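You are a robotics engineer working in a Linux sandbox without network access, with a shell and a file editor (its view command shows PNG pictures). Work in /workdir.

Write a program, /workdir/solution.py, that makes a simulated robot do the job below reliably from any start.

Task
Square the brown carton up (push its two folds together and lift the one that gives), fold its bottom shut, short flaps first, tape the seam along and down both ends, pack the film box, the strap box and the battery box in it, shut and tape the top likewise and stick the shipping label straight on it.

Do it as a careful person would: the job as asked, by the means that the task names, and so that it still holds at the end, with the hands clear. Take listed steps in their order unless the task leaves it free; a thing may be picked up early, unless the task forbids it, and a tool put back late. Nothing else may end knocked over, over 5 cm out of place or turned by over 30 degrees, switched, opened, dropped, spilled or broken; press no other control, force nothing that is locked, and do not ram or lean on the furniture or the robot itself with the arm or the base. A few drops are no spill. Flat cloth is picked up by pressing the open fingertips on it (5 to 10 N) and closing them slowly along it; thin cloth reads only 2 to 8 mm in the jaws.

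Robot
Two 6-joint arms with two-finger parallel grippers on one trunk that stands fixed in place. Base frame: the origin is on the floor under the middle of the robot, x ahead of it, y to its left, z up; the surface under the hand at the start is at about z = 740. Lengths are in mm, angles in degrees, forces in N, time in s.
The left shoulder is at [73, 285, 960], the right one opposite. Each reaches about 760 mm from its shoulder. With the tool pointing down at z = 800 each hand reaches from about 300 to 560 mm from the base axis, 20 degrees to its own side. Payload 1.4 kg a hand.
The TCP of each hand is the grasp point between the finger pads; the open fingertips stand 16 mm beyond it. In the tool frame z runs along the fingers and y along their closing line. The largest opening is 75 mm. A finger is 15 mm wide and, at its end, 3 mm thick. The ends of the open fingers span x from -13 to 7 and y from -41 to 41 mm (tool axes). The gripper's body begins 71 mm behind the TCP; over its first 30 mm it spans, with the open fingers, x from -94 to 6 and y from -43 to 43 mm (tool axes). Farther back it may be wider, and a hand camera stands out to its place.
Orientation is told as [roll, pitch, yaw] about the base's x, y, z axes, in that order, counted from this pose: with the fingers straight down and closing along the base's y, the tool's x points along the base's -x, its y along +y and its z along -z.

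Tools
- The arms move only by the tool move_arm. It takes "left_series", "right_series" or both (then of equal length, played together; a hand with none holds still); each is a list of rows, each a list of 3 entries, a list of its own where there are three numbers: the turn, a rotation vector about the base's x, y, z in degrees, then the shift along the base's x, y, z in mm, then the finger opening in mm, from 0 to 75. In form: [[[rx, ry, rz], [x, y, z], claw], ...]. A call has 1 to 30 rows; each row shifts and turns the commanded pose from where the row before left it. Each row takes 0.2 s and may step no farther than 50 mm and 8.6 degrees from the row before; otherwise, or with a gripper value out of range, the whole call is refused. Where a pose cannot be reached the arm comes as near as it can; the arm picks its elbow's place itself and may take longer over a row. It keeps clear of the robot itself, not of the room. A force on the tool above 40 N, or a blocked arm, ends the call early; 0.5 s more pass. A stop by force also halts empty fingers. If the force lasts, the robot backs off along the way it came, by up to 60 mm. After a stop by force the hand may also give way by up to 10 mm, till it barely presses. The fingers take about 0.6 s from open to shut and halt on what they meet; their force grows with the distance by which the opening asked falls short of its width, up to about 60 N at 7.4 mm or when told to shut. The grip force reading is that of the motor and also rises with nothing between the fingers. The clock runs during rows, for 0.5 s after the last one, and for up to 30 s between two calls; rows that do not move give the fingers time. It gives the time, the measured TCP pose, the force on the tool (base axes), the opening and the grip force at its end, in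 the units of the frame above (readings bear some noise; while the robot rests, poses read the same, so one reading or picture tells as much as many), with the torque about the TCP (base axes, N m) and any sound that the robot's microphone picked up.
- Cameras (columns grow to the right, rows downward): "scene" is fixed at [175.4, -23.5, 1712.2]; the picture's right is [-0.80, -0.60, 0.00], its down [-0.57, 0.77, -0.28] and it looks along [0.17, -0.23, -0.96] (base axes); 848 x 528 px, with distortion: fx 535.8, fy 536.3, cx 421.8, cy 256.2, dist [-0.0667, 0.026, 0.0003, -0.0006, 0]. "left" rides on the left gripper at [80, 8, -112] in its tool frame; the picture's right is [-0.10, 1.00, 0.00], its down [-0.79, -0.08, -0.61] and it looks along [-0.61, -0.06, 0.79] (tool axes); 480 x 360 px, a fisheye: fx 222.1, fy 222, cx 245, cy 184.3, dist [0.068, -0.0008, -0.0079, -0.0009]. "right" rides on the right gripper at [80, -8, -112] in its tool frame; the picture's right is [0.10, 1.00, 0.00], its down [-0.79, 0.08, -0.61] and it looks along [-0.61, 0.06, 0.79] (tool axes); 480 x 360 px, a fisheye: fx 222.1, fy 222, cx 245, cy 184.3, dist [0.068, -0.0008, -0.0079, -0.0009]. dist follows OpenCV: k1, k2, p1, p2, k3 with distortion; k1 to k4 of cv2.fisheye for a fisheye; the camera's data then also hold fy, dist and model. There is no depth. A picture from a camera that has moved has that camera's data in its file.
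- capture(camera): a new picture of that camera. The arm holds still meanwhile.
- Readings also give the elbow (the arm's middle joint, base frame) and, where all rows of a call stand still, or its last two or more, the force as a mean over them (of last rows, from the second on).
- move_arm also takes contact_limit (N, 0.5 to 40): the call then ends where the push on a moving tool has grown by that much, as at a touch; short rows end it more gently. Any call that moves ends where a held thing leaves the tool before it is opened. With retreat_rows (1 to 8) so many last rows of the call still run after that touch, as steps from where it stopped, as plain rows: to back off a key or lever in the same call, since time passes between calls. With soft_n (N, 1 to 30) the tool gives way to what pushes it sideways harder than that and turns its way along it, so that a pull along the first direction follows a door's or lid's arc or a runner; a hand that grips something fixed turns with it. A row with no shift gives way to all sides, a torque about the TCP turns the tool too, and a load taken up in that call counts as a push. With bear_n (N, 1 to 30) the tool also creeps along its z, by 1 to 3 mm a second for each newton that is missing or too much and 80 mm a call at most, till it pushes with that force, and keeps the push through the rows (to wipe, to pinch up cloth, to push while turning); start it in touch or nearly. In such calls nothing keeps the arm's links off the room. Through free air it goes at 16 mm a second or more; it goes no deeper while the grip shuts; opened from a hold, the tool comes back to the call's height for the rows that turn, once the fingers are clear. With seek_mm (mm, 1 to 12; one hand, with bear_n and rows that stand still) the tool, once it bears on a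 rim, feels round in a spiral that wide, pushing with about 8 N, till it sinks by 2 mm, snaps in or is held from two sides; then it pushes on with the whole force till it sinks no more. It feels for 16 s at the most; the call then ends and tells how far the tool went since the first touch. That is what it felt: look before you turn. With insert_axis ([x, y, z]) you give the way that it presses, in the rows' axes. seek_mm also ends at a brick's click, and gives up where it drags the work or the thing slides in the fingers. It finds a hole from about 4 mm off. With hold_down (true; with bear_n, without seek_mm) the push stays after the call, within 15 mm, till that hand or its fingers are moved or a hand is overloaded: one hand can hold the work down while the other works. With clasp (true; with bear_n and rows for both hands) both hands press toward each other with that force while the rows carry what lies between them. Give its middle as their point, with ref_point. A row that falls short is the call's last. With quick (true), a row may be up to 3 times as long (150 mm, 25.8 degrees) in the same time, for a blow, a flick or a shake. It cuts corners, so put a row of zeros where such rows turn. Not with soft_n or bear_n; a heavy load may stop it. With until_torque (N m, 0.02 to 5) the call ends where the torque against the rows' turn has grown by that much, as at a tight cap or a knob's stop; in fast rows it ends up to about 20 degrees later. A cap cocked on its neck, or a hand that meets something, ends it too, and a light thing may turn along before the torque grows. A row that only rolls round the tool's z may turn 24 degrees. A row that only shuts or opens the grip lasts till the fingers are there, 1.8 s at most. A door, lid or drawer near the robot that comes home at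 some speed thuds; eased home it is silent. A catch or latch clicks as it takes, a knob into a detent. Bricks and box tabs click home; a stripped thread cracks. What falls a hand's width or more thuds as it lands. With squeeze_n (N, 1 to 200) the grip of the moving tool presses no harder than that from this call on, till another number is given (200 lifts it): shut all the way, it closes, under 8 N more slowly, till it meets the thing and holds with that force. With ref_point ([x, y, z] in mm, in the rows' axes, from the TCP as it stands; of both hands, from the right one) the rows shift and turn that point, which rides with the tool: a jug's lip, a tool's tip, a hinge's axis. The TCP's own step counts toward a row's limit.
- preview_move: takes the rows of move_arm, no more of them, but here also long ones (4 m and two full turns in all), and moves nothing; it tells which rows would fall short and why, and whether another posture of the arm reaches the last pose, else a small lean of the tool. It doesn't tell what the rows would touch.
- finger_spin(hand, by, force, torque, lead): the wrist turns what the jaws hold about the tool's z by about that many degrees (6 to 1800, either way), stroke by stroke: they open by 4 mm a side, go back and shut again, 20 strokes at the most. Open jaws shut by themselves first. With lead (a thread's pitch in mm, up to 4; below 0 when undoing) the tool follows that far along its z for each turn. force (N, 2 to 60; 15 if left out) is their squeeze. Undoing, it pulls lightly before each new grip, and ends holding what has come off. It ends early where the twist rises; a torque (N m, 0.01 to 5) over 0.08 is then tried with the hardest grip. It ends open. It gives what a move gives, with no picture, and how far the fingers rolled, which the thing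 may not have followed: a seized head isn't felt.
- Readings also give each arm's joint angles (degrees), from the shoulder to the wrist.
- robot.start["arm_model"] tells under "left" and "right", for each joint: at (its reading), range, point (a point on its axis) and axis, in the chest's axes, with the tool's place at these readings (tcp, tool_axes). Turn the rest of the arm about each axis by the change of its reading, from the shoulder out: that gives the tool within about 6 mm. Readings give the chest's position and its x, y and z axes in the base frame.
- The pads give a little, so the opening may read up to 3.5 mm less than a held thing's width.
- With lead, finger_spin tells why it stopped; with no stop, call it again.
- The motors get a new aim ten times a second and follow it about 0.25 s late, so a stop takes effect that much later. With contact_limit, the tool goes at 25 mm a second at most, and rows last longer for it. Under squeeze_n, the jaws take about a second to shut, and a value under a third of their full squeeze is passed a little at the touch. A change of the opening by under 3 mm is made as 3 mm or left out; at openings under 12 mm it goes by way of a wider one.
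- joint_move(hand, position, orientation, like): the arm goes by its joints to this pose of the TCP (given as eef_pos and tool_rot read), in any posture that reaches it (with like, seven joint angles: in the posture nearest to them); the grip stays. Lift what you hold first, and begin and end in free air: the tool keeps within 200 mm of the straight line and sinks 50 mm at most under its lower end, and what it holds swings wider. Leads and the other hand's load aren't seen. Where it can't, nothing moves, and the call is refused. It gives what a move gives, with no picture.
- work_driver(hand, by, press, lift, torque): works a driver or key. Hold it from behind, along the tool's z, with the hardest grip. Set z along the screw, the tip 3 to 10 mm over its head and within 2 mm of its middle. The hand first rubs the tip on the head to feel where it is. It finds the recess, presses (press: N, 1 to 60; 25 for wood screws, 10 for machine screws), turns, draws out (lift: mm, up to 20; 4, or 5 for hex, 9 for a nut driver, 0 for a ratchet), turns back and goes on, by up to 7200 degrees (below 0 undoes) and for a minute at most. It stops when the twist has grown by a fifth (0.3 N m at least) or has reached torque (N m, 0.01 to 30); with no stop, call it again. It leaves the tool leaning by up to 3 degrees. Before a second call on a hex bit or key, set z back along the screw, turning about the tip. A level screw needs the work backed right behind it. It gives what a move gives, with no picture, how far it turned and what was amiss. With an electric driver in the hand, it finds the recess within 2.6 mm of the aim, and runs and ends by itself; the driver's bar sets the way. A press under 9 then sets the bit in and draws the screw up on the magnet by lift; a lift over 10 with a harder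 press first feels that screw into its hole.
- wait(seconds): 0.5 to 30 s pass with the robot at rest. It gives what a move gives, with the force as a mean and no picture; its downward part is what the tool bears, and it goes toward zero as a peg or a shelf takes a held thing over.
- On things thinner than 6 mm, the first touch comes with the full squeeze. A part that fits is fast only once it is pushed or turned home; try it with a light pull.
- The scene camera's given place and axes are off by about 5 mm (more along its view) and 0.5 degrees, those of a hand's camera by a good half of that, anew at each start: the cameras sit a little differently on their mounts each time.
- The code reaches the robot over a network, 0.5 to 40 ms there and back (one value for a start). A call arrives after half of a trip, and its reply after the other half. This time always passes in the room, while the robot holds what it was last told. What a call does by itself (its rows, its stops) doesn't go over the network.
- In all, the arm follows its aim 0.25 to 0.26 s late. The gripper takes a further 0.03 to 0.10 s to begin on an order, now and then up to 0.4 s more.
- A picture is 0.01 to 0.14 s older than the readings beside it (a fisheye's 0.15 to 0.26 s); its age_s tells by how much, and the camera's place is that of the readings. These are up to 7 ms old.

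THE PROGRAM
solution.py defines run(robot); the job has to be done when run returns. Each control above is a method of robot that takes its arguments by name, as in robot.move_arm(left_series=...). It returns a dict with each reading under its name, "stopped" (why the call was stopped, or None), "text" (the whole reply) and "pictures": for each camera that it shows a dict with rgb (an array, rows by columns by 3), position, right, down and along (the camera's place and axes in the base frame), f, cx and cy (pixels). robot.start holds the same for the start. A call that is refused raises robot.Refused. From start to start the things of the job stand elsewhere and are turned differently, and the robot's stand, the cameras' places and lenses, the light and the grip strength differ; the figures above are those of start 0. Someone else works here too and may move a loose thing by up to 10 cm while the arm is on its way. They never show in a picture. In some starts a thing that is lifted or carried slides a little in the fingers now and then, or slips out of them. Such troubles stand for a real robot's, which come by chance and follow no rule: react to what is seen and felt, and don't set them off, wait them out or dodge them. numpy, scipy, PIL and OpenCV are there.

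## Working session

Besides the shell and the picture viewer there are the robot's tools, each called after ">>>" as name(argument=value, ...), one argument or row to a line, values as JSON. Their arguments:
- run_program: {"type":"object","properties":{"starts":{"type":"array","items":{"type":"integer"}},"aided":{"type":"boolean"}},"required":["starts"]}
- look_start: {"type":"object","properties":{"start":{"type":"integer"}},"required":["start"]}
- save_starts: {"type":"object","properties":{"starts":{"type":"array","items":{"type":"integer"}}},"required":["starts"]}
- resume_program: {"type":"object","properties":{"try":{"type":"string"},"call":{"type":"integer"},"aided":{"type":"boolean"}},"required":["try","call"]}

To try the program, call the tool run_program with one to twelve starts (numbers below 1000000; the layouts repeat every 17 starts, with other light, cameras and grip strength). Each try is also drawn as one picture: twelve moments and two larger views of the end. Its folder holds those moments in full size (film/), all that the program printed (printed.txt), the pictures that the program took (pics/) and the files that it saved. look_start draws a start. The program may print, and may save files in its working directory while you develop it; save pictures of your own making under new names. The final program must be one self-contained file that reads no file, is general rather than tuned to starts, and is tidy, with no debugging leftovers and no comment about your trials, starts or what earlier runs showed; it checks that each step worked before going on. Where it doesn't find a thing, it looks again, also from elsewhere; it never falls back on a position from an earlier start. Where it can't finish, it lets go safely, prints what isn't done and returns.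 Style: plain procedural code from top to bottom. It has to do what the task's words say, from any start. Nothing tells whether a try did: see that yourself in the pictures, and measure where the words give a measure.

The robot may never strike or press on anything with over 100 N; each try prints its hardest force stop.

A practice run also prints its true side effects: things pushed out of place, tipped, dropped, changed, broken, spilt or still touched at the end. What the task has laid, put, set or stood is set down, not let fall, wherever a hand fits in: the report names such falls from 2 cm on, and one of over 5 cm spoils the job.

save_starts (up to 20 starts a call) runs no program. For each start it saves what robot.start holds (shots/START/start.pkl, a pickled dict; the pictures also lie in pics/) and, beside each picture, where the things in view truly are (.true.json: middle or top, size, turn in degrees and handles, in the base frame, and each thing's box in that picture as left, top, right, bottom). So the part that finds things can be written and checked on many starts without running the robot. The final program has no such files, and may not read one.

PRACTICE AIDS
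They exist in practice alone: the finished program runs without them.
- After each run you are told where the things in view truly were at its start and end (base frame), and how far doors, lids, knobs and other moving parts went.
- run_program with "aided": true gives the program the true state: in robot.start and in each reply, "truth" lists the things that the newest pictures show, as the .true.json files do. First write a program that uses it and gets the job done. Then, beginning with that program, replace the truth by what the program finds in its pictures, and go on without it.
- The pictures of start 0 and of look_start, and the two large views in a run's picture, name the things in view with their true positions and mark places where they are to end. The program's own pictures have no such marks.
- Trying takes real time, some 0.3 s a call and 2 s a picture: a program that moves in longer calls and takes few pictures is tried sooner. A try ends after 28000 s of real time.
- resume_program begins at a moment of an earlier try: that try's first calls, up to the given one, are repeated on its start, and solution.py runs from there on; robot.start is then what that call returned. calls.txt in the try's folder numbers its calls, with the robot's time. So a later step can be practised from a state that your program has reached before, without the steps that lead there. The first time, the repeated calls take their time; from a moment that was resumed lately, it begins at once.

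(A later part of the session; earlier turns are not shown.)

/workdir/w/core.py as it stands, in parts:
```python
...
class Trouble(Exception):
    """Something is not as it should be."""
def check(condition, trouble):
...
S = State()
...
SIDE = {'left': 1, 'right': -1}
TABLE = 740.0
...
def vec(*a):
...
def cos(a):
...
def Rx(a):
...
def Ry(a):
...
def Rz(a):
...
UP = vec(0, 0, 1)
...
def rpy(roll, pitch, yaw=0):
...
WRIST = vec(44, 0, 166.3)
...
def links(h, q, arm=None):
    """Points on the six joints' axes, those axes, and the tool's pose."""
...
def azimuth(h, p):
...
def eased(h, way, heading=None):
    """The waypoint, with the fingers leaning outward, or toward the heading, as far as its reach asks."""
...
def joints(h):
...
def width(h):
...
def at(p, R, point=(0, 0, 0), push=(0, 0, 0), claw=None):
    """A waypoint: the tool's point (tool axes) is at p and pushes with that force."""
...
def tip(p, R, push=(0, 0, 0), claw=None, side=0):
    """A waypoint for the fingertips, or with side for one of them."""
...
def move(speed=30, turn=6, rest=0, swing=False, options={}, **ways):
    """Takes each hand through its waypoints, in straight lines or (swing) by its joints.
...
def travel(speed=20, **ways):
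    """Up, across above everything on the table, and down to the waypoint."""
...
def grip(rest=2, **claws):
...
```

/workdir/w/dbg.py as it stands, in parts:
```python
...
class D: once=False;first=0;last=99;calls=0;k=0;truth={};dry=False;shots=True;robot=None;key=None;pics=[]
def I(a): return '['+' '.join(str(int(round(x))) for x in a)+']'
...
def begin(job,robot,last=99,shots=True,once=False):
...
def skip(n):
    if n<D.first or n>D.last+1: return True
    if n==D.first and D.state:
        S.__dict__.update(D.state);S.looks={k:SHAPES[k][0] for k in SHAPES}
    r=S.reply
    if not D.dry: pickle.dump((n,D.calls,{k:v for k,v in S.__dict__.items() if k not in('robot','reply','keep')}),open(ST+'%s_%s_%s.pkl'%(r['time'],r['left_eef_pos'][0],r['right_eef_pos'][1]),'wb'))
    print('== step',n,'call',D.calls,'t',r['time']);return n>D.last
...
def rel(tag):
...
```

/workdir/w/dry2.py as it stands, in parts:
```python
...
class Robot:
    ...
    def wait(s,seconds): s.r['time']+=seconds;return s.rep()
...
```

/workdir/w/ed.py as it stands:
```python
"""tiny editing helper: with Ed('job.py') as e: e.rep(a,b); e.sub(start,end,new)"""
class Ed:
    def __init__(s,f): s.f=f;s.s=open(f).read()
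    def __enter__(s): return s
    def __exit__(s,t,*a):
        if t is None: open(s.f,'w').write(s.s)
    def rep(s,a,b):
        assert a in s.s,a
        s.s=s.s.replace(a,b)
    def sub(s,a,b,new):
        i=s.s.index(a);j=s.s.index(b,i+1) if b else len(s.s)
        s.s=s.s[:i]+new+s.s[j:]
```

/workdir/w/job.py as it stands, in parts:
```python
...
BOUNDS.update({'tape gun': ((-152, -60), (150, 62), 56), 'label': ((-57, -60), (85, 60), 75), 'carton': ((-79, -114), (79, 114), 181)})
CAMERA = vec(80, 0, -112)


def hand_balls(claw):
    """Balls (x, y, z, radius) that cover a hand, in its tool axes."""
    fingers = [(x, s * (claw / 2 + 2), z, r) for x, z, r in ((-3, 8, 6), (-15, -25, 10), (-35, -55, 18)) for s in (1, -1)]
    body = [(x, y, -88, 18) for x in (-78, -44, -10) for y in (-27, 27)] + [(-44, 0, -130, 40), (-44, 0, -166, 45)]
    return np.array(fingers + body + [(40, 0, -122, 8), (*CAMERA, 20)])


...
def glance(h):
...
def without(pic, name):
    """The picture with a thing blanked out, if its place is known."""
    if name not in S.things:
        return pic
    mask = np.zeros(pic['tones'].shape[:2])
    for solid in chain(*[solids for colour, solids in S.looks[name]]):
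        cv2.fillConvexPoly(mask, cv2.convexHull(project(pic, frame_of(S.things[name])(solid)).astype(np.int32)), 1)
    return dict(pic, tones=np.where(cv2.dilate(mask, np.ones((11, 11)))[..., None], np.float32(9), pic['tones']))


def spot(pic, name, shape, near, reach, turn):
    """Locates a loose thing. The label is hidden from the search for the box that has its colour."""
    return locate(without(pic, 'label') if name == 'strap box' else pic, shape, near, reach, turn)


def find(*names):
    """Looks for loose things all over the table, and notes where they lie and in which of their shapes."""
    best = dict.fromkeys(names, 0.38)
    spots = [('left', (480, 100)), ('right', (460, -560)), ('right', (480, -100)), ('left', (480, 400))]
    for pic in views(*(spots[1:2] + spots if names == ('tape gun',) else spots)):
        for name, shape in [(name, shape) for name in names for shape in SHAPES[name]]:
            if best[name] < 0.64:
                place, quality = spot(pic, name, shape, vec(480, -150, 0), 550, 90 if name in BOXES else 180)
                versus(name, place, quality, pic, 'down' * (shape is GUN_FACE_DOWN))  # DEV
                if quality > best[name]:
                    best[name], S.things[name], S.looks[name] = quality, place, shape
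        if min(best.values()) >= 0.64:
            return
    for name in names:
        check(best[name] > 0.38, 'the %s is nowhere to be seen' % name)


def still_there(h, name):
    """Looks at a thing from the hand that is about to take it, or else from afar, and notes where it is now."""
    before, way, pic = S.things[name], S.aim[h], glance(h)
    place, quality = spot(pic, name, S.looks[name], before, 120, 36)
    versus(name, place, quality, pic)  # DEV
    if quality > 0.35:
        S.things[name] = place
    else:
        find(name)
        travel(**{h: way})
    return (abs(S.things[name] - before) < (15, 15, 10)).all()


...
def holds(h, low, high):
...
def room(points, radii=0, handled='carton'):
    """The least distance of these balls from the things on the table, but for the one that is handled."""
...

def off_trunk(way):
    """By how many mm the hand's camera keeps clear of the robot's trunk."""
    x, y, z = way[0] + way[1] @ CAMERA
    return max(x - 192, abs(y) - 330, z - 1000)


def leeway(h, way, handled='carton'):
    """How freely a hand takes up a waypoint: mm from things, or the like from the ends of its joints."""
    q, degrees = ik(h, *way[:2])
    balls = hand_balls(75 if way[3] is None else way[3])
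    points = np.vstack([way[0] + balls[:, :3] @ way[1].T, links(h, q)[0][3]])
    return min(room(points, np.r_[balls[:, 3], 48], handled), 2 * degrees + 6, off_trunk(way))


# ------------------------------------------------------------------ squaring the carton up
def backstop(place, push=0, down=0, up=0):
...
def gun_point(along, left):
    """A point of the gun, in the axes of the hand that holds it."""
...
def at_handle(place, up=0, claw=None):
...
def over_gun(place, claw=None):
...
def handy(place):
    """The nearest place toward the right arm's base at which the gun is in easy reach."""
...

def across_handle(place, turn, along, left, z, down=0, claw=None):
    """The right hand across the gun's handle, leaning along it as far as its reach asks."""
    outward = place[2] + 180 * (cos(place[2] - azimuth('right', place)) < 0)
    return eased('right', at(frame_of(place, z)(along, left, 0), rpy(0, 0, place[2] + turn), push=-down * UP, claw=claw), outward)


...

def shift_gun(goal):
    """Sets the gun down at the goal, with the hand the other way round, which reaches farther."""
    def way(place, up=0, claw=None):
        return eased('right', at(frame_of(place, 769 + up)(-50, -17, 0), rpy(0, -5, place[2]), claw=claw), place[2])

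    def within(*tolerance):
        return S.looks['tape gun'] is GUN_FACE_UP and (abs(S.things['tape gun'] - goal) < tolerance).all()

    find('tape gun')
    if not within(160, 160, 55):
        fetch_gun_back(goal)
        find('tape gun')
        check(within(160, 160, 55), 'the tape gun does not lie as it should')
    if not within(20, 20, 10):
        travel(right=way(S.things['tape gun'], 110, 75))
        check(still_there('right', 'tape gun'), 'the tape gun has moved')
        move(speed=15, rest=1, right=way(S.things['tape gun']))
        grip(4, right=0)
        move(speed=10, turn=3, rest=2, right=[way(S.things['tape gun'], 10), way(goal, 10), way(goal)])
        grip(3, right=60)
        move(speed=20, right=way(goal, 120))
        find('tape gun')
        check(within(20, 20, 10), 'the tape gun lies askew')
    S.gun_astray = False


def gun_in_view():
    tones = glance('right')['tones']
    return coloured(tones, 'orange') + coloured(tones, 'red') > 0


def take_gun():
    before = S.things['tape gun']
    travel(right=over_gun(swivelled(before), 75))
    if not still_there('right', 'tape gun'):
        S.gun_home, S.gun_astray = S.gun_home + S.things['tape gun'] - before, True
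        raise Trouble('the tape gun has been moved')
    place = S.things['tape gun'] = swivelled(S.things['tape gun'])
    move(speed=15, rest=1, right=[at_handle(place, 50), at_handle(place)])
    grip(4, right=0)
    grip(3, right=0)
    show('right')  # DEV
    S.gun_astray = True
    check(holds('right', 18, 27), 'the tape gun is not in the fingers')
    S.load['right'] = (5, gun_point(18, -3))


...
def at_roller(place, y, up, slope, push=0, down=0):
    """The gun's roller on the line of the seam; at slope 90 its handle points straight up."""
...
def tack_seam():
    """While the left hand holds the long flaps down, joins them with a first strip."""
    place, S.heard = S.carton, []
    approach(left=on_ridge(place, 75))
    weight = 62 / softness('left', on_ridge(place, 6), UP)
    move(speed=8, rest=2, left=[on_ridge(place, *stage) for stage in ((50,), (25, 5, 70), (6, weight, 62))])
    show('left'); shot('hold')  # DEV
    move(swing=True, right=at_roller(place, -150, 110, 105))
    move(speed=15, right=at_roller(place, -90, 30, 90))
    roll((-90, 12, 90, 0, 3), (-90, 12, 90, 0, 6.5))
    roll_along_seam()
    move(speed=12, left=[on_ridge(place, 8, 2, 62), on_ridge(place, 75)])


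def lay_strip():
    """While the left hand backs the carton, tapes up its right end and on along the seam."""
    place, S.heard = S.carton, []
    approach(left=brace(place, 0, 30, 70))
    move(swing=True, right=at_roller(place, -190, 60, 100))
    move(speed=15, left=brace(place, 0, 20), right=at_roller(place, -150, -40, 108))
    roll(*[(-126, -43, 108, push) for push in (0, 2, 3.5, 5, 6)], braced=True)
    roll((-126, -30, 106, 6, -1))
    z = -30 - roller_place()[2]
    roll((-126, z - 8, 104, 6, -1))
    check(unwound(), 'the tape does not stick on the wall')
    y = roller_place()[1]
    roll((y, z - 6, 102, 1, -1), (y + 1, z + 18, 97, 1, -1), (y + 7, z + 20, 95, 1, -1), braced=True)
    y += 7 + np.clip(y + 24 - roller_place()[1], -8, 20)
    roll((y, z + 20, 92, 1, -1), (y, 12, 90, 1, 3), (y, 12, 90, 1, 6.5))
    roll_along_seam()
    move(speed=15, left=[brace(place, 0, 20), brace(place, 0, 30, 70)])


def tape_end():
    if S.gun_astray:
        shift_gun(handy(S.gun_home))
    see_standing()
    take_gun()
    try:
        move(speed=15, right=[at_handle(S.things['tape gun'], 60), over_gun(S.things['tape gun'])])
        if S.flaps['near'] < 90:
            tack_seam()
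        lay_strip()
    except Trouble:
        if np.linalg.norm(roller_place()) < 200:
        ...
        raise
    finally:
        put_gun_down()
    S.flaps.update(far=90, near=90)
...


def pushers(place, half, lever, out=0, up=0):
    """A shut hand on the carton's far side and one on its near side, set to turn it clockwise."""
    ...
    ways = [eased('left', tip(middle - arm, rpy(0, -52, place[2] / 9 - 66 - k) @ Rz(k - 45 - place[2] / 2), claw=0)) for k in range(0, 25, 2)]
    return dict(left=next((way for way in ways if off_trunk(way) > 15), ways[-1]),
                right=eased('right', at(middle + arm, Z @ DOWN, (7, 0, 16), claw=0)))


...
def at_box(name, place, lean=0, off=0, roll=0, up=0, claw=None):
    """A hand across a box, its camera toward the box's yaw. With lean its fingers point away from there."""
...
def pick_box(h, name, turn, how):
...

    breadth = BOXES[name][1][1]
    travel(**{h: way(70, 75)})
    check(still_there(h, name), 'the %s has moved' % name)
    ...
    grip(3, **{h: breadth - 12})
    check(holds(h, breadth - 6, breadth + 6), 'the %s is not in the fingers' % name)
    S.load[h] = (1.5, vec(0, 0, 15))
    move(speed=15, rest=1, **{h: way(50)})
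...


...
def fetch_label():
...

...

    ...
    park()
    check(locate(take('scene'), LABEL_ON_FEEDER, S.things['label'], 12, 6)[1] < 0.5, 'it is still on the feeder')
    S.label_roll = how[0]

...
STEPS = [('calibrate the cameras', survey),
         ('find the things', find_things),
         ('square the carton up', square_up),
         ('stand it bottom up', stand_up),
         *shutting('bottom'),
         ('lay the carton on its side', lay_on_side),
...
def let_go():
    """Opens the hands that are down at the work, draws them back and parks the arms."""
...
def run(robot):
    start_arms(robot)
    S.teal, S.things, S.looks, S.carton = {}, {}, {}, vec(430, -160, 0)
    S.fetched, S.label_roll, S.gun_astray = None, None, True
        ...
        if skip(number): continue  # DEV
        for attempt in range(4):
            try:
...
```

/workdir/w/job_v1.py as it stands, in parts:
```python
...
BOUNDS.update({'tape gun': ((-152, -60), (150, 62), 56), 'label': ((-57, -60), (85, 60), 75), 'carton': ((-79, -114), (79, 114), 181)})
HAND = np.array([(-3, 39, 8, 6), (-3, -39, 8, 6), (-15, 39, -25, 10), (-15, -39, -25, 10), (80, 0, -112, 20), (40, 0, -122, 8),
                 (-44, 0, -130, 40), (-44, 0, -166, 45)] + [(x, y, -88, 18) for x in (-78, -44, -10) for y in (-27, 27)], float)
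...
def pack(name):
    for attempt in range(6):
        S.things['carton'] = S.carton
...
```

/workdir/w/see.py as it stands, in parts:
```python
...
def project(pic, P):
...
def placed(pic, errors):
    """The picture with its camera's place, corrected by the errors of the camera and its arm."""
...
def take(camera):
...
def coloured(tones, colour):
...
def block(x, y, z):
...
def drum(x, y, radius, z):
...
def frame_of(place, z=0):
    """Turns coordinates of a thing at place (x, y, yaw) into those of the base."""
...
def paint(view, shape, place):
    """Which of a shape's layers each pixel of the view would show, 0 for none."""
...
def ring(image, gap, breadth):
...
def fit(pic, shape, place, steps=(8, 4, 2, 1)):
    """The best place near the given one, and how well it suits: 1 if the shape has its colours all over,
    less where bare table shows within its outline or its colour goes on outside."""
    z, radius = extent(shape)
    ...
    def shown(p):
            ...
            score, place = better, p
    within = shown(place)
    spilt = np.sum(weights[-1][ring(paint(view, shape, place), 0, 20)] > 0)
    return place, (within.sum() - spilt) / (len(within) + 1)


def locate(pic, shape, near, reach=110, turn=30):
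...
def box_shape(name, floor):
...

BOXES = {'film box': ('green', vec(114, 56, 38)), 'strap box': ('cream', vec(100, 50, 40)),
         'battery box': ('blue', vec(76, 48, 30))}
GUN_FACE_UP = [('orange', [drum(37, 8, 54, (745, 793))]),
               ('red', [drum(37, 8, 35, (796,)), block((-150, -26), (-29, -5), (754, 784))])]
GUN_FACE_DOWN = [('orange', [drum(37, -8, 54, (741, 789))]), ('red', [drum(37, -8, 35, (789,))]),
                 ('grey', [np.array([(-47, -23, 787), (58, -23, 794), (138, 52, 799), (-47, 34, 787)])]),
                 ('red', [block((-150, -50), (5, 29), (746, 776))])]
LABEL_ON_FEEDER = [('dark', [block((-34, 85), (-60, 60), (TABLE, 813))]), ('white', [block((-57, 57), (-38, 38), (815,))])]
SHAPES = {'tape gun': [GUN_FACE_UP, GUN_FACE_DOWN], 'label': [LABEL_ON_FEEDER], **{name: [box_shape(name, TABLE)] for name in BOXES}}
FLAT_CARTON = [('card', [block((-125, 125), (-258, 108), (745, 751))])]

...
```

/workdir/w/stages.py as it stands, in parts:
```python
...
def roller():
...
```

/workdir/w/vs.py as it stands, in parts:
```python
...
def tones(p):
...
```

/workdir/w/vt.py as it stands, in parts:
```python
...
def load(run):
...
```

View /workdir/w/a.png

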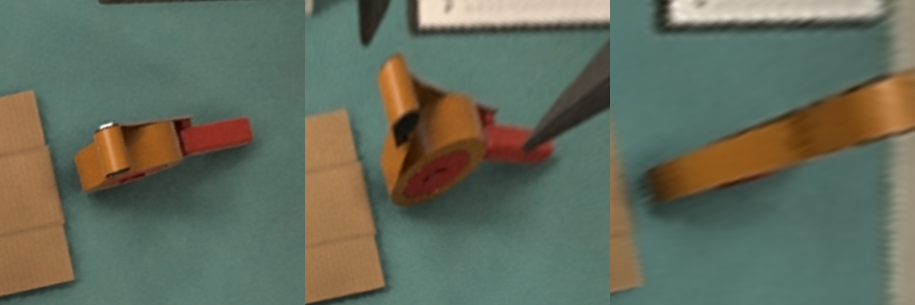

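```bash
cd /workdir/w; cat > t43.py <<'X'
import pickle,numpy as np,cv2
from job import *
from vs import tones
rows=[]
for s in (68,73,61,66):
    Dd=pickle.load(open('/workdir/runs/102_start%d/D.pkl'%s,'rb'));P=[p for p in Dd['pics'] if p['camera']=='right' and p['call']>54]
    k=next(k for k,p in enumerate(P) if p['truth'].get('red tape gun') and p['truth']['red tape gun']['centre'][2]>850)
    if s in (68,61): rows.append(np.hstack([p['rgb'][:200,:,::-1] for p in P[k-1:k+2]]))
    T=[tones(p) for p in P[k-1:k+2]];ref=coloured(T[0],'orange')+coloured(T[0],'red')>0
    print(s,[np.round([(t[ref][:,0]>a).mean() for a in (.5,.6,.7)],2).tolist() for t in T],[round(float((t[...,0]>.62).sum()/ref.sum()),2) for t in T])
cv2.imwrite('a.png',np.vstack(rows))
X
python3 t43.py
```

```text
68 [[1.0, 1.0, 0.91], [1.0, 1.0, 0.93], [1.0, 0.99, 0.56]] [1.38, 1.39, 1.44]
73 [[1.0, 1.0, 0.9], [1.0, 1.0, 0.91], [1.0, 0.99, 0.56]] [1.38, 1.39, 1.5]
61 [[1.0, 1.0, 0.89], [1.0, 1.0, 0.9], [1.0, 0.99, 0.69]] [1.38, 1.39, 1.45]
66 [[1.0, 1.0, 0.98], [1.0, 1.0, 0.99], [1.0, 0.99, 0.93]] [1.27, 1.28, 1.28]
```

View /workdir/w/a.png

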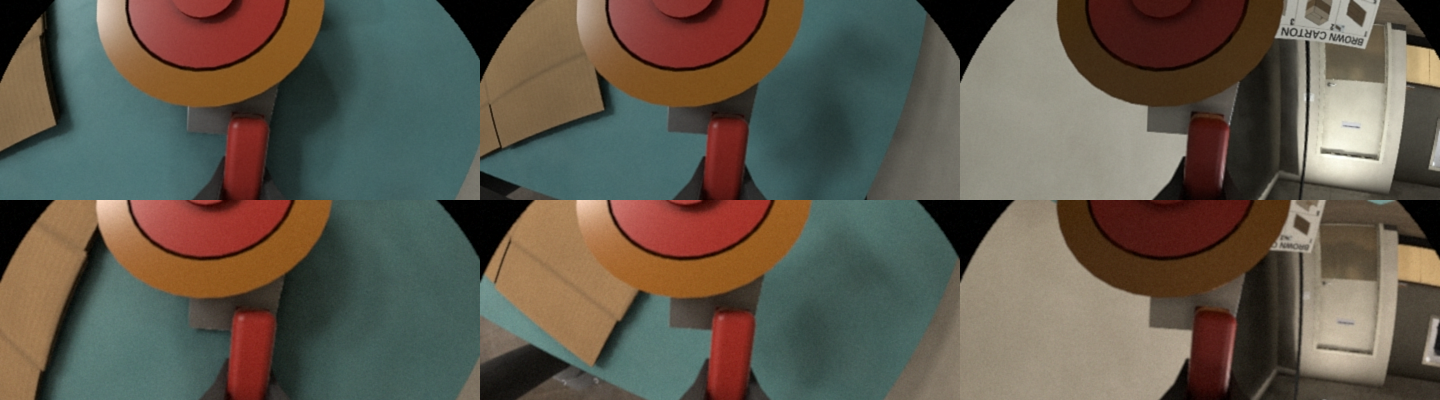

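```bash
cd /workdir/w; cat > t43.py <<'X'
import pickle,numpy as np,cv2
from job import *
from vs import tones
for s in (68,73,61,66):
    Dd=pickle.load(open('/workdir/runs/102_start%d/D.pkl'%s,'rb'));P=[p for p in Dd['pics'] if p['camera']=='right' and p['call']>54]
    k=next(k for k,p in enumerate(P) if p['truth'].get('red tape gun') and p['truth']['red tape gun']['centre'][2]>850)
    T=[tones(p) for p in P[k-1:k+2]]
    def iou(a,b): return round(float((a&b).sum()/(a|b).sum()),2)
    f=lambda t,a:t[...,0]+.5*t[...,1]>a
    print(s,[[iou(f(t,a),f(T[0],a)) for t in T[1:]] for a in (.6,.7,.8,.9)],[int(f(T[0],a).sum()) for a in (.6,.8)])
p=P[k-1];pic=dict(p,position=p['place'],axes=p['turn'])
def m(a,d=0):
    im=np.zeros((360,480),np.uint8);R=Ry(-a)
    for part in (drum(37,8,35,(26,)),block((-80,-26),(-29,-5),(-15,15))):
        Q=np.array([gun_point(x,y)+z*vec(sin(15),0,-cos(15)) for x,y,z in part])@R.T+vec(0,0,d)
        cv2.fillConvexPoly(im,cv2.convexHull(project(pic,Q).astype(np.int32)),1)
    return im>0
print([(a,iou(m(0),m(a))) for a in (2,4,6,10,15)],[(d,iou(m(0),m(0,d))) for d in (3,6,10)])
X
python3 t43.py
```

```text
68 [[0.98, 0.85], [0.97, 0.85], [0.96, 0.83], [0.95, 0.78]] [14228, 13157]
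73 [[0.97, 0.86], [0.98, 0.86], [0.97, 0.83], [0.96, 0.78]] [14939, 14003]
61 [[0.97, 0.81], [0.97, 0.8], [0.97, 0.78], [0.96, 0.74]] [13577, 12623]
66 [[0.99, 0.85], [0.99, 0.84], [0.99, 0.84], [0.98, 0.81]] [13908, 13409]
[(2, 0.96), (4, 0.94), (6, 0.92), (10, 0.89), (15, 0.86)] [(3, 0.95), (6, 0.9), (10, 0.85)]
```

```bash
cd /workdir/w; cat >> t43.py <<'X'
print([(a,int(m(a).sum(1).max()),int(m(a)[:90].sum())) for a in (0,2,4,6,10,15)],[(d,int(m(0,d).sum(1).max())) for d in (3,6,10)])
for s in (68,73,61,66):
    Dd=pickle.load(open('/workdir/runs/102_start%d/D.pkl'%s,'rb'));P=[p for p in Dd['pics'] if p['camera']=='right' and p['call']>54]
    k=next(k for k,p in enumerate(P) if p['truth'].get('red tape gun') and p['truth']['red tape gun']['centre'][2]>850)
    T=[tones(p) for p in P[k-1:k+2]];print(s,[[int(f(t,a)[:100].sum(1).max()) for t in T] for a in (.6,.7,.8)],[int(f(t,.7)[:90].sum()) for t in T])
X
python3 t43.py | tail -5
```

```text
[(0, 155, 7699), (2, 151, 7356), (4, 147, 7130), (6, 142, 6875), (10, 135, 6515), (15, 127, 6213)] [(3, 151), (6, 148), (10, 143)]
68 [[161, 162, 163], [161, 161, 162], [148, 155, 161]] [8810, 8857, 8851]
73 [[172, 175, 174], [171, 171, 173], [159, 166, 173]] [8570, 8567, 8565]
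61 [[166, 164, 169], [163, 163, 164], [145, 151, 164]] [7284, 7270, 7382]
66 [[165, 164, 166], [163, 163, 165], [162, 163, 165]] [8372, 8377, 8466]
```

```bash
cd /workdir/w; cat > /tmp/e3.py <<'X'
from ed import Ed
with Ed('see.py') as e:
    e.sub("BOXES = {'film","FLAT_CARTON =",'''def gun_on_edge(side, pitch):
    """The tape gun standing on the end of its handle and on its roll (side 1) or its roller."""
    R = Ry(-pitch) @ Rx(-90 * side)
    head = np.vstack([drum(37, 8, 54, (-24, 24)), drum(138, -48, 15, (-24, 24))]) @ R.T
    handle = block((-150, -26), (-29, -5), (-15, 15)) @ R.T
    lift = (TABLE - head[:, 2].min()) * UP
    return [('orange', [head + lift]), ('red', [handle + lift])]


BOXES = {'film box': ('green', vec(114, 56, 38)), 'strap box': ('cream', vec(100, 50, 40)),
         'battery box': ('blue', vec(76, 48, 30))}
SHAPES = {name: {'face up': box_shape(name, TABLE)} for name in BOXES}
SHAPES['label'] = {'face up': [('dark', [block((-34, 85), (-60, 60), (TABLE, 813))]),
                               ('white', [block((-57, 57), (-38, 38), (815,))])]}
SHAPES['tape gun'] = {
    'face up': [('orange', [drum(37, 8, 54, (745, 793))]),
                ('red', [drum(37, 8, 35, (796,)), block((-150, -26), (-29, -5), (754, 784))])],
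    'face down': [('orange', [drum(37, -8, 54, (741, 789))]), ('red', [drum(37, -8, 35, (789,))]),
                  ('grey', [np.array([(-47, -23, 787), (58, -23, 794), (138, 52, 799), (-47, 34, 787)])]),
                  ('red', [block((-150, -50), (5, 29), (746, 776))])],
    'on its roll': gun_on_edge(1, 21), 'on its roller': gun_on_edge(-1, 7)}
''')
    e.rep("""    within = shown(place)
    spilt = np.sum(weights[-1][ring(paint(view, shape, place), 0, 20)] > 0)
    return place, (within.sum() - spilt) / (len(within) + 1)
""","""    within, image = shown(place), paint(view, shape, place)
    spilt, last = np.sum(weights[-1][ring(image, 0, 20)] > 0), weights[-1][image == len(shape)]
    return place, min((within.sum() - spilt) / (len(within) + 1), last.sum() / (len(last) + 1) + 0.25)
""")
    e.rep("less where bare table shows within its outline or its colour goes on outside.","less where bare table shows within its outline, its colour goes on outside, or its last layer is missing.")
with Ed('job.py') as e:
    e.rep("for colour, solids in S.looks[name]]):","for colour, solids in SHAPES[name][S.lies[name]]]):")
    e.rep("""def spot(pic, name, shape, near, reach, turn):""","""def spot(pic, name, lie, near, reach, turn):""")
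    e.rep("else pic, shape, near, reach, turn)","else pic, SHAPES[name][lie], near, reach, turn)")
    e.rep("and notes where they lie and in which of their shapes","and notes where and how they lie")
    e.rep("for name, shape in [(name, shape) for name in names for shape in SHAPES[name]]:","for name, lie in [(name, lie) for name in names for lie in SHAPES[name]]:")
    e.rep("spot(pic, name, shape, vec(480","spot(pic, name, lie, vec(480")
    e.rep("pic, 'down' * (shape is GUN_FACE_DOWN))","pic, lie * (lie != 'face up'))")
    e.rep("S.looks[name] = quality, place, shape","S.lies[name] = quality, place, lie")
    e.rep("S.looks[name], before","S.lies[name], before")
    e.rep("locate(take('scene'), LABEL_ON_FEEDER, S.things['label'], 12, 6)","spot(take('scene'), 'label', 'face up', S.things['label'], 12, 6)")
    e.rep("S.things, S.looks, S.carton","S.things, S.lies, S.carton")
    e.sub("def across_handle(","def shift_gun(goal):",'''def topple_gun():
    """Pushes a gun that stands on its edge over, so that it lies face up."""
    def way(left, z):
        p = frame_of(S.things['tape gun'], z)(30, left if S.lies['tape gun'] == 'on its roll' else -left, 0)
        return eased('right', tip(p, rpy(0, 0, azimuth('right', p)), claw=0))

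    check(leeway('right', way(60, 825), 'tape gun') > 0, 'the tape gun is out of reach')
    travel(right=way(60, 825))
    move(speed=8, rest=3, right=way(-35, 825))
    move(right=way(-35, 920))


def across_handle(place, turn, along, left, z, lean=0, claw=None):
    """The right hand across the gun's handle, leaning along it as far as its reach asks."""
    R = Rz(place[2]) @ Ry(-lean) @ rpy(0, 0, turn)
    outward = place[2] + 180 * (cos(place[2] - azimuth('right', place)) < 0)
    return eased('right', at(frame_of(place, z)(along, left, 0), R, claw=claw), outward)


def fetch_gun_back(goal):
    """Lifts a gun that has fallen, lets it swing down in loose fingers, and lays it face up near the goal."""
    def taking(turn, up=0, claw=None):
        return across_handle(S.things['tape gun'], turn, -92, 17 if face_down else -17, 763 + up, claw=claw)

    def laying(turn, more):
        stages = (20, 1000, 55), (20, 945, 55), (-35, 900, 45), (-75, 835, 25), (-92, 769, 5), (-92, 880, 5)
        return [across_handle(goal + (0, -2 * more, more), turn + 180 * face_down, along, -17, z, lean) for along, z, lean in stages]

    def merit(how):
        ways = taking(how[0]), taking(how[0], 110), *laying(*how)
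        return min(*[leeway('right', way, 'tape gun') for way in ways], 12) - how[1] / 20

    face_down = S.lies['tape gun'] == 'face down'
    turn, more = max(((turn, more) for turn in (0, 180) for more in range(0, 50, 10)), key=merit)
    print('fetch gun', face_down, turn, more, round(merit((turn, more))))  # DEV
    check(merit((turn, more)) > -10, 'the tape gun is out of reach')
    travel(right=taking(turn, 110, 75))
    check(still_there('right', 'tape gun'), 'the tape gun has moved')
    move(speed=15, rest=1, right=taking(turn))
    move(rest=7, options=dict(squeeze_n=18), right=taking(turn, claw=0))
    check(holds('right', 18, 30), 'the tape gun is not in the fingers')
    S.load['right'] = (5, vec(0, 0, 100))
    yaws = S.things['tape gun'][2] + turn, goal[2] + more + turn + 180 * face_down
    hanging = [at((285, -510, 998), rpy(0, 0, yaw)) for yaw in yaws]
    move(speed=12, turn=4, swing=True, rest=2, right=[taking(turn, 110), hanging[0]])
    rel('hang')  # DEV
    move(rest=5, options=dict(squeeze_n=200), right=hanging[0])
    move(speed=15, turn=5, swing=True, right=[hanging[1], laying(turn, more)[0]])
    rel('over')  # DEV
    S.load['right'] = None
    move(speed=10, turn=4, rest=1, right=laying(turn, more)[1:-1])
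    rel('laid')  # DEV
    grip(3, right=60)
    move(speed=20, right=laying(turn, more)[-1])


''')
    e.rep("S.looks['tape gun'] is GUN_FACE_UP and","S.lies['tape gun'] == 'face up' and")
    e.rep("""    find('tape gun')
    if not within(160""","""    find('tape gun')
    if S.lies['tape gun'] in ('on its roll', 'on its roller'):
        topple_gun()
        find('tape gun')
        check(S.lies['tape gun'] in ('face up', 'face down'), 'the tape gun stands on its edge')
    if not within(160""")
    e.sub("def gun_in_view():","def take_gun():",'''def hub_breadth():
    """How many pixels broad the right camera sees the red hub of the gun in its hand."""
    tones = glance('right')['tones'][:100]
    return (tones[..., 0] + tones[..., 1] / 2 > 0.68).sum(1).max()


def carry_gun(*ways):
    move(speed=24, swing=True, right=ways)
    breadth = hub_breadth()
    if abs(breadth - S.hub) > 3: print('   hub', S.hub, breadth)  # DEV
    check(abs(breadth - S.hub) < 0.055 * S.hub, 'the tape gun has slid in the fingers')


''')
    e.rep("    move(speed=24, swing=True, right=ways)\n","    move(swing=True, right=list(ways))\n")
    e.rep("    S.load['right'] = (5, gun_point(18, -3))\n","    S.hub, S.load['right'] = hub_breadth(), (5, gun_point(18, -3))\n")
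    e.rep("move(swing=True, right=at_roller(place, -150, 110, 105))","carry_gun(at_roller(place, -150, 110, 105))")
    e.rep("move(swing=True, right=at_roller(place, -190, 60, 100))","carry_gun(at_roller(place, -190, 60, 100))")
    e.rep("move(speed=15, right=[at_handle(S.things['tape gun'], 60), over_gun(S.things['tape gun'])])","carry_gun(at_handle(S.things['tape gun'], 60), over_gun(S.things['tape gun']), speed=15)")
    e.rep("def carry_gun(*ways):\n    move(swing=True, right=list(ways))","def carry_gun(*ways, speed=30):\n    move(speed=speed, swing=True, right=list(ways))")
    e.rep("for attempt in range(4):","for attempt in range(6):")
    e.rep("    return min(room(points, np.r_[balls[:, 3], 48], handled), 2 * degrees + 6, off_trunk(way))","    return min(room(points, np.r_[balls[:, 3], 48], handled), 2 * degrees + 6, off_trunk(h, way))")
    e.sub("def off_trunk(way):","def leeway(",'''def off_trunk(h, way):
    """By how many mm the hand's camera, and the arm where it reaches across, keep clear of the robot's trunk."""
    x, y, z = way[0] + way[1] @ CAMERA
    return min(max(x - 192, abs(y) - 330, z - 1000), 4 * (66 + SIDE[h] * azimuth(h, way[0] - way[1] @ WRIST)))


''')
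    e.rep("off_trunk(way) > 15","off_trunk('left', way) > 15")
with Ed('dbg.py') as e:
    e.rep("S.looks={k:SHAPES[k][0] for k in SHAPES}","S.lies={k:'face up' for k in SHAPES}|S.lies")
X
PYTHONPATH=$PYTHONPATH:/workdir/w python3 /tmp/e3.py; cat > t41.py <<'X'
import pickle,numpy as np,cv2
from job import *
from vs import tones
for run,after in (('102_start73',73),('102_start61',80)):
    Dd=pickle.load(open('/workdir/runs/%s/D.pkl'%run,'rb'));S.errors=Dd['errors'];k=0
    for p in Dd['pics']:
        if p['call']>after and k<5:
            k+=1;pic=placed(dict(p,tones=tones(p)),S.errors[p['camera']]);t=p['truth'].get('red tape gun')
            print(run,p['camera'],' '.join('%s %.2f'%(I(a),b) for a,b in (locate(pic,sh,vec(480,-150,0),550,180) for sh in SHAPES['tape gun'].values())),t and (I(t['centre']),t['yaw']))
X
time python3 t41.py; grep -n "pushers(start" job.py | head -2
```

```text
102_start73 scene [448 -589 98] 0.05 [808 -383 150] 0.25 [449 -580 106] 0.66 [452 -584 105] 0.36 None
102_start73 right [474 -574 79] 0.12 [820 27 29] 0.25 [480 -515 -174] -0.08 [392 -441 114] -0.00 ('[447 -576 789]', 105.0)
102_start73 left [458 -650 -78] 0.13 [720 -634 75] 0.25 [464 -585 115] 0.25 [472 -638 108] 0.25 None
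102_start73 right [472 -578 80] 0.13 [820 32 24] 0.24 [481 -515 -179] -0.10 [388 -442 116] -0.01 ('[447 -576 789]', 105.0)
102_start73 right [428 -570 0] 0.20 [97 42 -102] 0.25 [483 -542 -197] -0.18 [450 -620 96] 0.13 None
102_start61 left [728 -30 -174] 0.00 [528 441 158] 0.25 [444 -226 84] 0.00 [432 -270 -102] 0.00 None
102_start61 right [424 -378 -96] 0.00 [948 -86 18] 0.25 [452 -414 168] 0.00 [428 -282 78] 0.00 None
102_start61 right [424 -374 -96] 0.00 [460 400 158] 0.25 [496 -202 -174] 0.00 [856 -82 12] 0.00 None
102_start61 left [499 -204 193] -0.01 [480 455 155] 0.25 [244 130 -123] 0.00 [824 -226 78] 0.00 None
102_start61 right [634 191 -37] -0.03 [664 389 162] 0.25 [1000 86 96] 0.00 [856 -230 96] 0.00 None
708:        approach(**pushers(start, half, lever, 25, 70))
711:        move(speed=12, rest=1, **together(pushers(start, half, lever, 25), *way))
real	0m11.745s
user	0m11.666s
sys	0m0.328s
```

```bash
cd /workdir/w; cat > /tmp/e4.py <<'X'
from ed import Ed
with Ed('job.py') as e:
    e.sub("def off_trunk(h, way):","# ------------------------------------------------------------------ squaring",'''def off_trunk(way):
    """By how many mm a hand keeps clear of the robot's trunk."""
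    balls = hand_balls(0)
    x, y, z = (way[0] + balls[:, :3] @ way[1].T).T
    return np.max([x - balls[:, 3] - 172, abs(y) - 330, z - 1000], axis=0).min()


def leeway(h, way, handled='carton'):
    """How freely a hand takes up a waypoint: mm from things, or the like from the ends of its joints."""
    q, degrees = ik(h, *way[:2])
    balls = hand_balls(75 if way[3] is None else way[3])
    points = np.vstack([way[0] + balls[:, :3] @ way[1].T, links(h, q)[0][3]])
    return min(room(points, np.r_[balls[:, 3], 48], handled), 2 * degrees + 6, off_trunk(way))


''')
    e.rep("off_trunk('left', way)","off_trunk(way)")
    e.rep("CAMERA = vec(80, 0, -112)\n","")
    e.rep("(*CAMERA, 20)","(80, 0, -112, 20)")
    e.rep("""    check(holds(h, breadth - 6, breadth + 6), 'the %s is not in the fingers' % name)
""","""    if width(h) < breadth - 6:
        grip(3, **{h: height - 12})
        if holds(h, height - 5, height + 3):
            tipped = [at_box(name, S.things[name] + (0, 0, turn), *how[:2], roll, 3) for roll in (50, -50)]
            move(turn=4, rest=2, **{h: max(tipped, key=lambda w: leeway(h, w, name))})
            raise Trouble('the %s stood on its edge' % name)
    check(holds(h, breadth - 6, breadth + 6), 'the %s is not in the fingers' % name)
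""")
    e.rep("    breadth = BOXES[name][1][1]\n","    breadth, height = BOXES[name][1][1:]\n")
X
PYTHONPATH=$PYTHONPATH:/workdir/w python3 /tmp/e4.py; cat > t40.py <<'X'
from job import *
S.arm=dict(DRAWING);S.hinge=846
def cam(way): x,y,z=way[0]+way[1]@vec(80,0,-112);return max(x-192,abs(y)-330,z-1000)
for x in (400,440):
  for y in (-180,-260):
    print(x,y,[(round(off_trunk(w)),round(cam(w))) for half,lever in ((79,88),(114,54)) for yaw in (0,-45,-90) for w in [pushers(vec(x,y,yaw),half,lever,25)['left']]])
print(off_trunk(at_box('battery box',vec(276,265,-9),-15,0,20)))
import pickle
from vs import tones
Dd=pickle.load(open('/workdir/runs/102_start73/D.pkl','rb'));S.errors=Dd['errors']
for p in [p for p in Dd['pics'] if p['call']>73][:5]:
    pic=placed(dict(p,tones=tones(p)),S.errors[p['camera']]);print(p['camera'],fit(pic,SHAPES['tape gun']['on its roll'],vec(449,-580,106)))
X
python3 t40.py
```

```text
400 -180 [(19, 19), (120, 120), (243, 260), (18, 18), (71, 71), (209, 226)]
400 -260 [(19, 19), (120, 120), (243, 260), (18, 18), (71, 71), (209, 226)]
440 -180 [(37, 37), (160, 160), (283, 300), (18, 18), (111, 111), (249, 266)]
440 -260 [(37, 37), (160, 160), (283, 300), (18, 18), (111, 111), (249, 266)]
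-33.38216964302353
scene (array([ 450., -580.,  106.]), np.float64(0.661623389899816))
right (array([ 445. , -580. ,  107.6]), np.float64(0.27901623455294405))
left (array([ 449. , -578. ,  107.2]), np.float32(0.25))
right (array([ 445. , -578. ,  109.6]), np.float64(0.2794408708560119))
right (array([ 445. , -578. ,  109.2]), np.float32(0.25))
```

```bash
cd /workdir/w; cat > t42.py <<'X'
import job,dbg
from job import *
def tidy():
    for k in range(4):
        try: shift_gun(handy(S.gun_home));return True
        except Trouble as t: print('Trying',t);let_go()
def test():
    S.hinge=917;S.carton=vec(410,-212,3)
    tidy()
    for k in range(3):
        try:
            take_gun()
            carry_gun(at_handle(S.things['tape gun'], 60), over_gun(S.things['tape gun']), speed=15)
            carry_gun(at_roller(S.carton+(30,0,0),-190,(-60,-20,-100)[k],(100,95,105)[k]))
            S.load['right']=None;grip(5,right=26);wait(2);grip(right=60)
        except Trouble as t: print('Trying',t);let_go()
        print('DROP',k)
        if not tidy(): return
def run(robot):
    job.STEPS[2:]=[('test',test)];dbg.begin(job,robot,99,True,True)
X
python3 -c "import t42"
```

```text
(no output)
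```

>>> run_program(
  starts=[66,68,73,57],
  aided=true,
)

```text
start 66: the program ran to its end; ended at 249 s after 137 calls; force stops 0; side effects: none; picture: runs/103_start66/film.png
truly, at the start (base frame, mm): film box middle [684.0, 59.0, 759.0], turned 25.0 degrees; brown carton inside top [466.0, -91.0, 818.0], turned -99.0 degrees; strap box middle [438.0, 132.0, 760.0], turned -30.0 degrees; battery box middle [488.0, 291.0, 755.0], turned -56.0 degrees; shipping label middle [651.0, 192.0, 815.0], turned -80.0 degrees; brown carton front bottom flap middle [422.0, -84.0, 742.0], turned to 0.0 degrees (shut 90.0, open 0.0); brown carton left bottom flap middle [432.0, -50.0, 748.0], turned to 0.0 degrees (shut 90.0, open 0.0); brown carton back bottom flap middle [398.0, -232.0, 751.0], turned to 0.0 degrees (shut 90.0, open 0.0); brown carton left wall middle [516.0, -64.0, 748.0], turned to 2.0 degrees (shut 90.0, open 0.0); brown carton back wall middle [486.0, -246.0, 751.0], turned to 178.0 degrees (shut 90.0, open 0.0); brown carton left top flap middle [599.0, -77.0, 748.0], turned to 0.0 degrees (shut 90.0, open 0.0); brown carton front top flap middle [598.0, -113.0, 742.0], turned to 0.0 degrees (shut 90.0, open 0.0); brown carton back top flap middle [574.0, -261.0, 751.0], turned to 0.0 degrees (shut 90.0, open 0.0)
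truly, at the end (base frame, mm): film box middle [684.0, 59.0, 759.0], turned 25.0 degrees; brown carton inside top [466.0, -91.0, 818.0], turned -99.0 degrees; strap box middle [438.0, 132.0, 760.0], turned -30.0 degrees; battery box middle [488.0, 291.0, 755.0], turned -56.0 degrees; shipping label middle [651.0, 192.0, 815.0], turned -80.0 degrees
truly, parts that move: brown carton front bottom flap turns from 90 (shut) to 0 (open) degrees: 0 at the start, 0 to 0 on the way, 0 at the end; brown carton left bottom flap turns from 90 (shut) to 0 (open) degrees: 0 at the start, 0 to 0 on the way, 0 at the end; brown carton back bottom flap turns from 90 (shut) to 0 (open) degrees: 0 at the start, 0 to 0 on the way, 0 at the end; brown carton left wall turns from 90 (shut) to 0 (open) degrees: 2 at the start, 2 to 2 on the way, 2 at the end; brown carton back wall turns from 90 (shut) to 0 (open) degrees: 178 at the start, 178 to 178 on the way, 178 at the end; brown carton left top flap turns from 90 (shut) to 0 (open) degrees: 0 at the start, 0 to 0 on the way, 0 at the end; brown carton front top flap turns from 90 (shut) to 0 (open) degrees: 0 at the start, 0 to 0 on the way, 0 at the end; brown carton back top flap turns from 90 (shut) to 0 (open) degrees: 0 at the start, 0 to 0 on the way, 0 at the end

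start 68: the program ran to its end; ended at 603 s after 297 calls; force stops 0; side effects: none; picture: runs/103_start68/film.png
truly, at the start (base frame, mm): brown carton middle [317.0, -256.0, 742.0], turned -66.0 degrees; film box middle [485.0, -88.0, 759.0], turned 177.0 degrees; brown carton inside top [276.0, -274.0, 818.0], turned -66.0 degrees; strap box middle [314.0, -70.0, 760.0], turned 33.0 degrees; battery box middle [304.0, 76.0, 755.0], turned 45.0 degrees; shipping label middle [493.0, 83.0, 815.0], turned -116.0 degrees; brown carton back bottom flap middle [298.0, -429.0, 751.0], turned to 0.0 degrees (shut 90.0, open 0.0); brown carton back wall middle [379.0, -392.0, 751.0], turned to 178.0 degrees (shut 90.0, open 0.0); brown carton front bottom flap middle [236.0, -293.0, 742.0], turned to 0.0 degrees (shut 90.0, open 0.0); brown carton back top flap middle [460.0, -355.0, 751.0], turned to 0.0 degrees (shut 90.0, open 0.0); brown carton left bottom flap middle [225.0, -259.0, 748.0], turned to 0.0 degrees (shut 90.0, open 0.0); brown carton left wall middle [302.0, -224.0, 748.0], turned to 2.0 degrees (shut 90.0, open 0.0); brown carton front top flap middle [398.0, -219.0, 742.0], turned to 0.0 degrees (shut 90.0, open 0.0); brown carton left top flap middle [380.0, -189.0, 748.0], turned to 0.0 degrees (shut 90.0, open 0.0); red tape gun middle [364.0, -666.0, 769.0], turned 10.0 degrees; label feeder middle [516.0, 72.0, 777.0], turned -116.0 degrees
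truly, at the end (base frame, mm): brown carton middle [288.0, -237.0, 742.0], turned -59.0 degrees; film box middle [485.0, -88.0, 759.0], turned 177.0 degrees; brown carton inside top [250.0, -260.0, 819.0], turned -59.0 degrees; strap box middle [313.0, -68.0, 760.0], turned 31.0 degrees; battery box middle [304.0, 76.0, 755.0], turned 45.0 degrees; shipping label middle [493.0, 83.0, 815.0], turned -116.0 degrees; brown carton back bottom flap middle [289.0, -412.0, 751.0], turned to 0.1 degrees (shut 90.0, open 0.0)
truly, parts that move: brown carton back bottom flap turns from 90 (shut) to 0 (open) degrees: 0 at the start, 0 to 0.1 on the way, 0.1 at the end; brown carton back wall turns from 90 (shut) to 0 (open) degrees: 178 at the start, 178 to 178 on the way, 178 at the end; brown carton front bottom flap turns from 90 (shut) to 0 (open) degrees: 0 at the start, -0.1 to 0 on the way, -0 at the end; brown carton back top flap turns from 90 (shut) to 0 (open) degrees: 0 at the start, -1.1 to 0.5 on the way, 0.5 at the end; brown carton left bottom flap turns from 90 (shut) to 0 (open) degrees: 0 at the start, 0 to 0.2 on the way, 0.2 at the end; brown carton left wall turns from 90 (shut) to 0 (open) degrees: 2 at the start, 2 to 2 on the way, 2 at the end; brown carton front top flap turns from 90 (shut) to 0 (open) degrees: 0 at the start, 0 to 0.4 on the way, 0.2 at the end; brown carton left top flap turns from 90 (shut) to 0 (open) degrees: 0 at the start, 0 to 0.1 on the way, 0.1 at the end

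start 73: the program ran to its end; ended at 292 s after 152 calls; force stops 0; side effects: none; picture: runs/103_start73/film.png
truly, at the start (base frame, mm): brown carton middle [360.0, -220.0, 742.0], turned -78.0 degrees; film box middle [563.0, -100.0, 759.0], turned -13.0 degrees; brown carton inside top [316.0, -230.0, 818.0], turned -78.0 degrees; strap box middle [355.0, -21.0, 760.0], turned -143.0 degrees; battery box middle [267.0, 148.0, 755.0], turned -52.0 degrees; shipping label middle [496.0, 157.0, 815.0], turned -104.0 degrees; brown carton left bottom flap middle [270.0, -204.0, 748.0], turned to 0.0 degrees (shut 90.0, open 0.0); brown carton front bottom flap middle [273.0, -239.0, 742.0], turned to 0.0 degrees (shut 90.0, open 0.0); brown carton left wall middle [353.0, -186.0, 748.0], turned to 2.0 degrees (shut 90.0, open 0.0); brown carton back bottom flap middle [305.0, -385.0, 751.0], turned to 0.0 degrees (shut 90.0, open 0.0); brown carton back wall middle [392.0, -367.0, 751.0], turned to 178.0 degrees (shut 90.0, open 0.0); brown carton left top flap middle [436.0, -168.0, 748.0], turned to 0.0 degrees (shut 90.0, open 0.0); brown carton front top flap middle [447.0, -202.0, 742.0], turned to 0.0 degrees (shut 90.0, open 0.0); brown carton back top flap middle [478.0, -348.0, 751.0], turned to 0.0 degrees (shut 90.0, open 0.0); label feeder middle [521.0, 151.0, 777.0], turned -104.0 degrees; red tape gun middle [414.0, -616.0, 769.0], turned 10.0 degrees
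truly, at the end (base frame, mm): brown carton middle [359.0, -218.0, 742.0], turned -78.0 degrees; film box middle [563.0, -100.0, 759.0], turned -13.0 degrees; brown carton inside top [315.0, -228.0, 819.0], turned -78.0 degrees; strap box middle [355.0, -21.0, 760.0], turned -143.0 degrees; battery box middle [267.0, 148.0, 755.0], turned -52.0 degrees; shipping label middle [496.0, 157.0, 815.0], turned -104.0 degrees
truly, parts that move: brown carton left bottom flap turns from 90 (shut) to 0 (open) degrees: 0 at the start, 0 to 0.5 on the way, 0.5 at the end; brown carton front bottom flap turns from 90 (shut) to 0 (open) degrees: 0 at the start, -0.1 to 0 on the way, -0.1 at the end; brown carton left wall turns from 90 (shut) to 0 (open) degrees: 2 at the start, 2 to 2 on the way, 2 at the end; brown carton back bottom flap turns from 90 (shut) to 0 (open) degrees: 0 at the start, 0 to 0.2 on the way, 0.2 at the end; brown carton back wall turns from 90 (shut) to 0 (open) degrees: 178 at the start, 178 to 178 on the way, 178 at the end; brown carton left top flap turns from 90 (shut) to 0 (open) degrees: 0 at the start, 0 to 0.4 on the way, 0.4 at the end; brown carton front top flap turns from 90 (shut) to 0 (open) degrees: 0 at the start, 0 to 0 on the way, -0 at the end; brown carton back top flap turns from 90 (shut) to 0 (open) degrees: 0 at the start, -0.1 to 0 on the way, -0.1 at the end

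start 57: the program ran to its end; ended at 271 s after 151 calls; force stops 0; side effects: none; picture: runs/103_start57/film.png
truly, at the start (base frame, mm): brown carton middle [400.0, -205.0, 742.0], turned -90.0 degrees; film box middle [585.0, -34.0, 759.0], turned -140.0 degrees; brown carton inside top [355.0, -205.0, 818.0], turned -90.0 degrees; strap box middle [379.0, -10.0, 760.0], turned -82.0 degrees; battery box middle [251.0, 42.0, 755.0], turned 142.0 degrees; shipping label middle [505.0, 100.0, 815.0], turned -90.0 degrees; brown carton back bottom flap middle [311.0, -355.0, 751.0], turned to 0.0 degrees (shut 90.0, open 0.0); brown carton front bottom flap middle [311.0, -205.0, 742.0], turned to 0.0 degrees (shut 90.0, open 0.0); brown carton left bottom flap middle [315.0, -170.0, 748.0], turned to 0.0 degrees (shut 90.0, open 0.0); brown carton back wall middle [400.0, -355.0, 751.0], turned to 178.0 degrees (shut 90.0, open 0.0); brown carton left wall middle [400.0, -170.0, 748.0], turned to 2.0 degrees (shut 90.0, open 0.0); brown carton back top flap middle [489.0, -355.0, 751.0], turned to 0.0 degrees (shut 90.0, open 0.0); brown carton front top flap middle [489.0, -205.0, 742.0], turned to 0.0 degrees (shut 90.0, open 0.0); brown carton left top flap middle [485.0, -170.0, 748.0], turned to 0.0 degrees (shut 90.0, open 0.0); label feeder middle [531.0, 100.0, 777.0], turned -90.0 degrees; red tape gun middle [414.0, -616.0, 769.0], turned 10.0 degrees
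truly, at the end (base frame, mm): brown carton middle [405.0, -203.0, 742.0], turned -93.0 degrees; film box middle [585.0, -34.0, 759.0], turned -140.0 degrees; brown carton inside top [360.0, -200.0, 818.0], turned -93.0 degrees; strap box middle [379.0, -10.0, 760.0], turned -82.0 degrees; battery box middle [251.0, 42.0, 755.0], turned 142.0 degrees; shipping label middle [505.0, 100.0, 815.0], turned -90.0 degrees
truly, parts that move: brown carton back bottom flap turns from 90 (shut) to 0 (open) degrees: 0 at the start, 0 to 0.2 on the way, 0.2 at the end; brown carton front bottom flap turns from 90 (shut) to 0 (open) degrees: 0 at the start, 0 to 0.3 on the way, 0.3 at the end; brown carton left bottom flap turns from 90 (shut) to 0 (open) degrees: 0 at the start, 0 to 0.3 on the way, 0.3 at the end; brown carton back wall turns from 90 (shut) to 0 (open) degrees: 178 at the start, 178 to 178 on the way, 178 at the end; brown carton left wall turns from 90 (shut) to 0 (open) degrees: 2 at the start, 2 to 2 on the way, 2 at the end; brown carton back top flap turns from 90 (shut) to 0 (open) degrees: 0 at the start, -0.7 to 0.3 on the way, -0.7 at the end; brown carton front top flap turns from 90 (shut) to 0 (open) degrees: 0 at the start, 0 to 0.2 on the way, 0.2 at the end; brown carton left top flap turns from 90 (shut) to 0 (open) degrees: 0 at the start, 0 to 0.2 on the way, 0.2 at the end
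```

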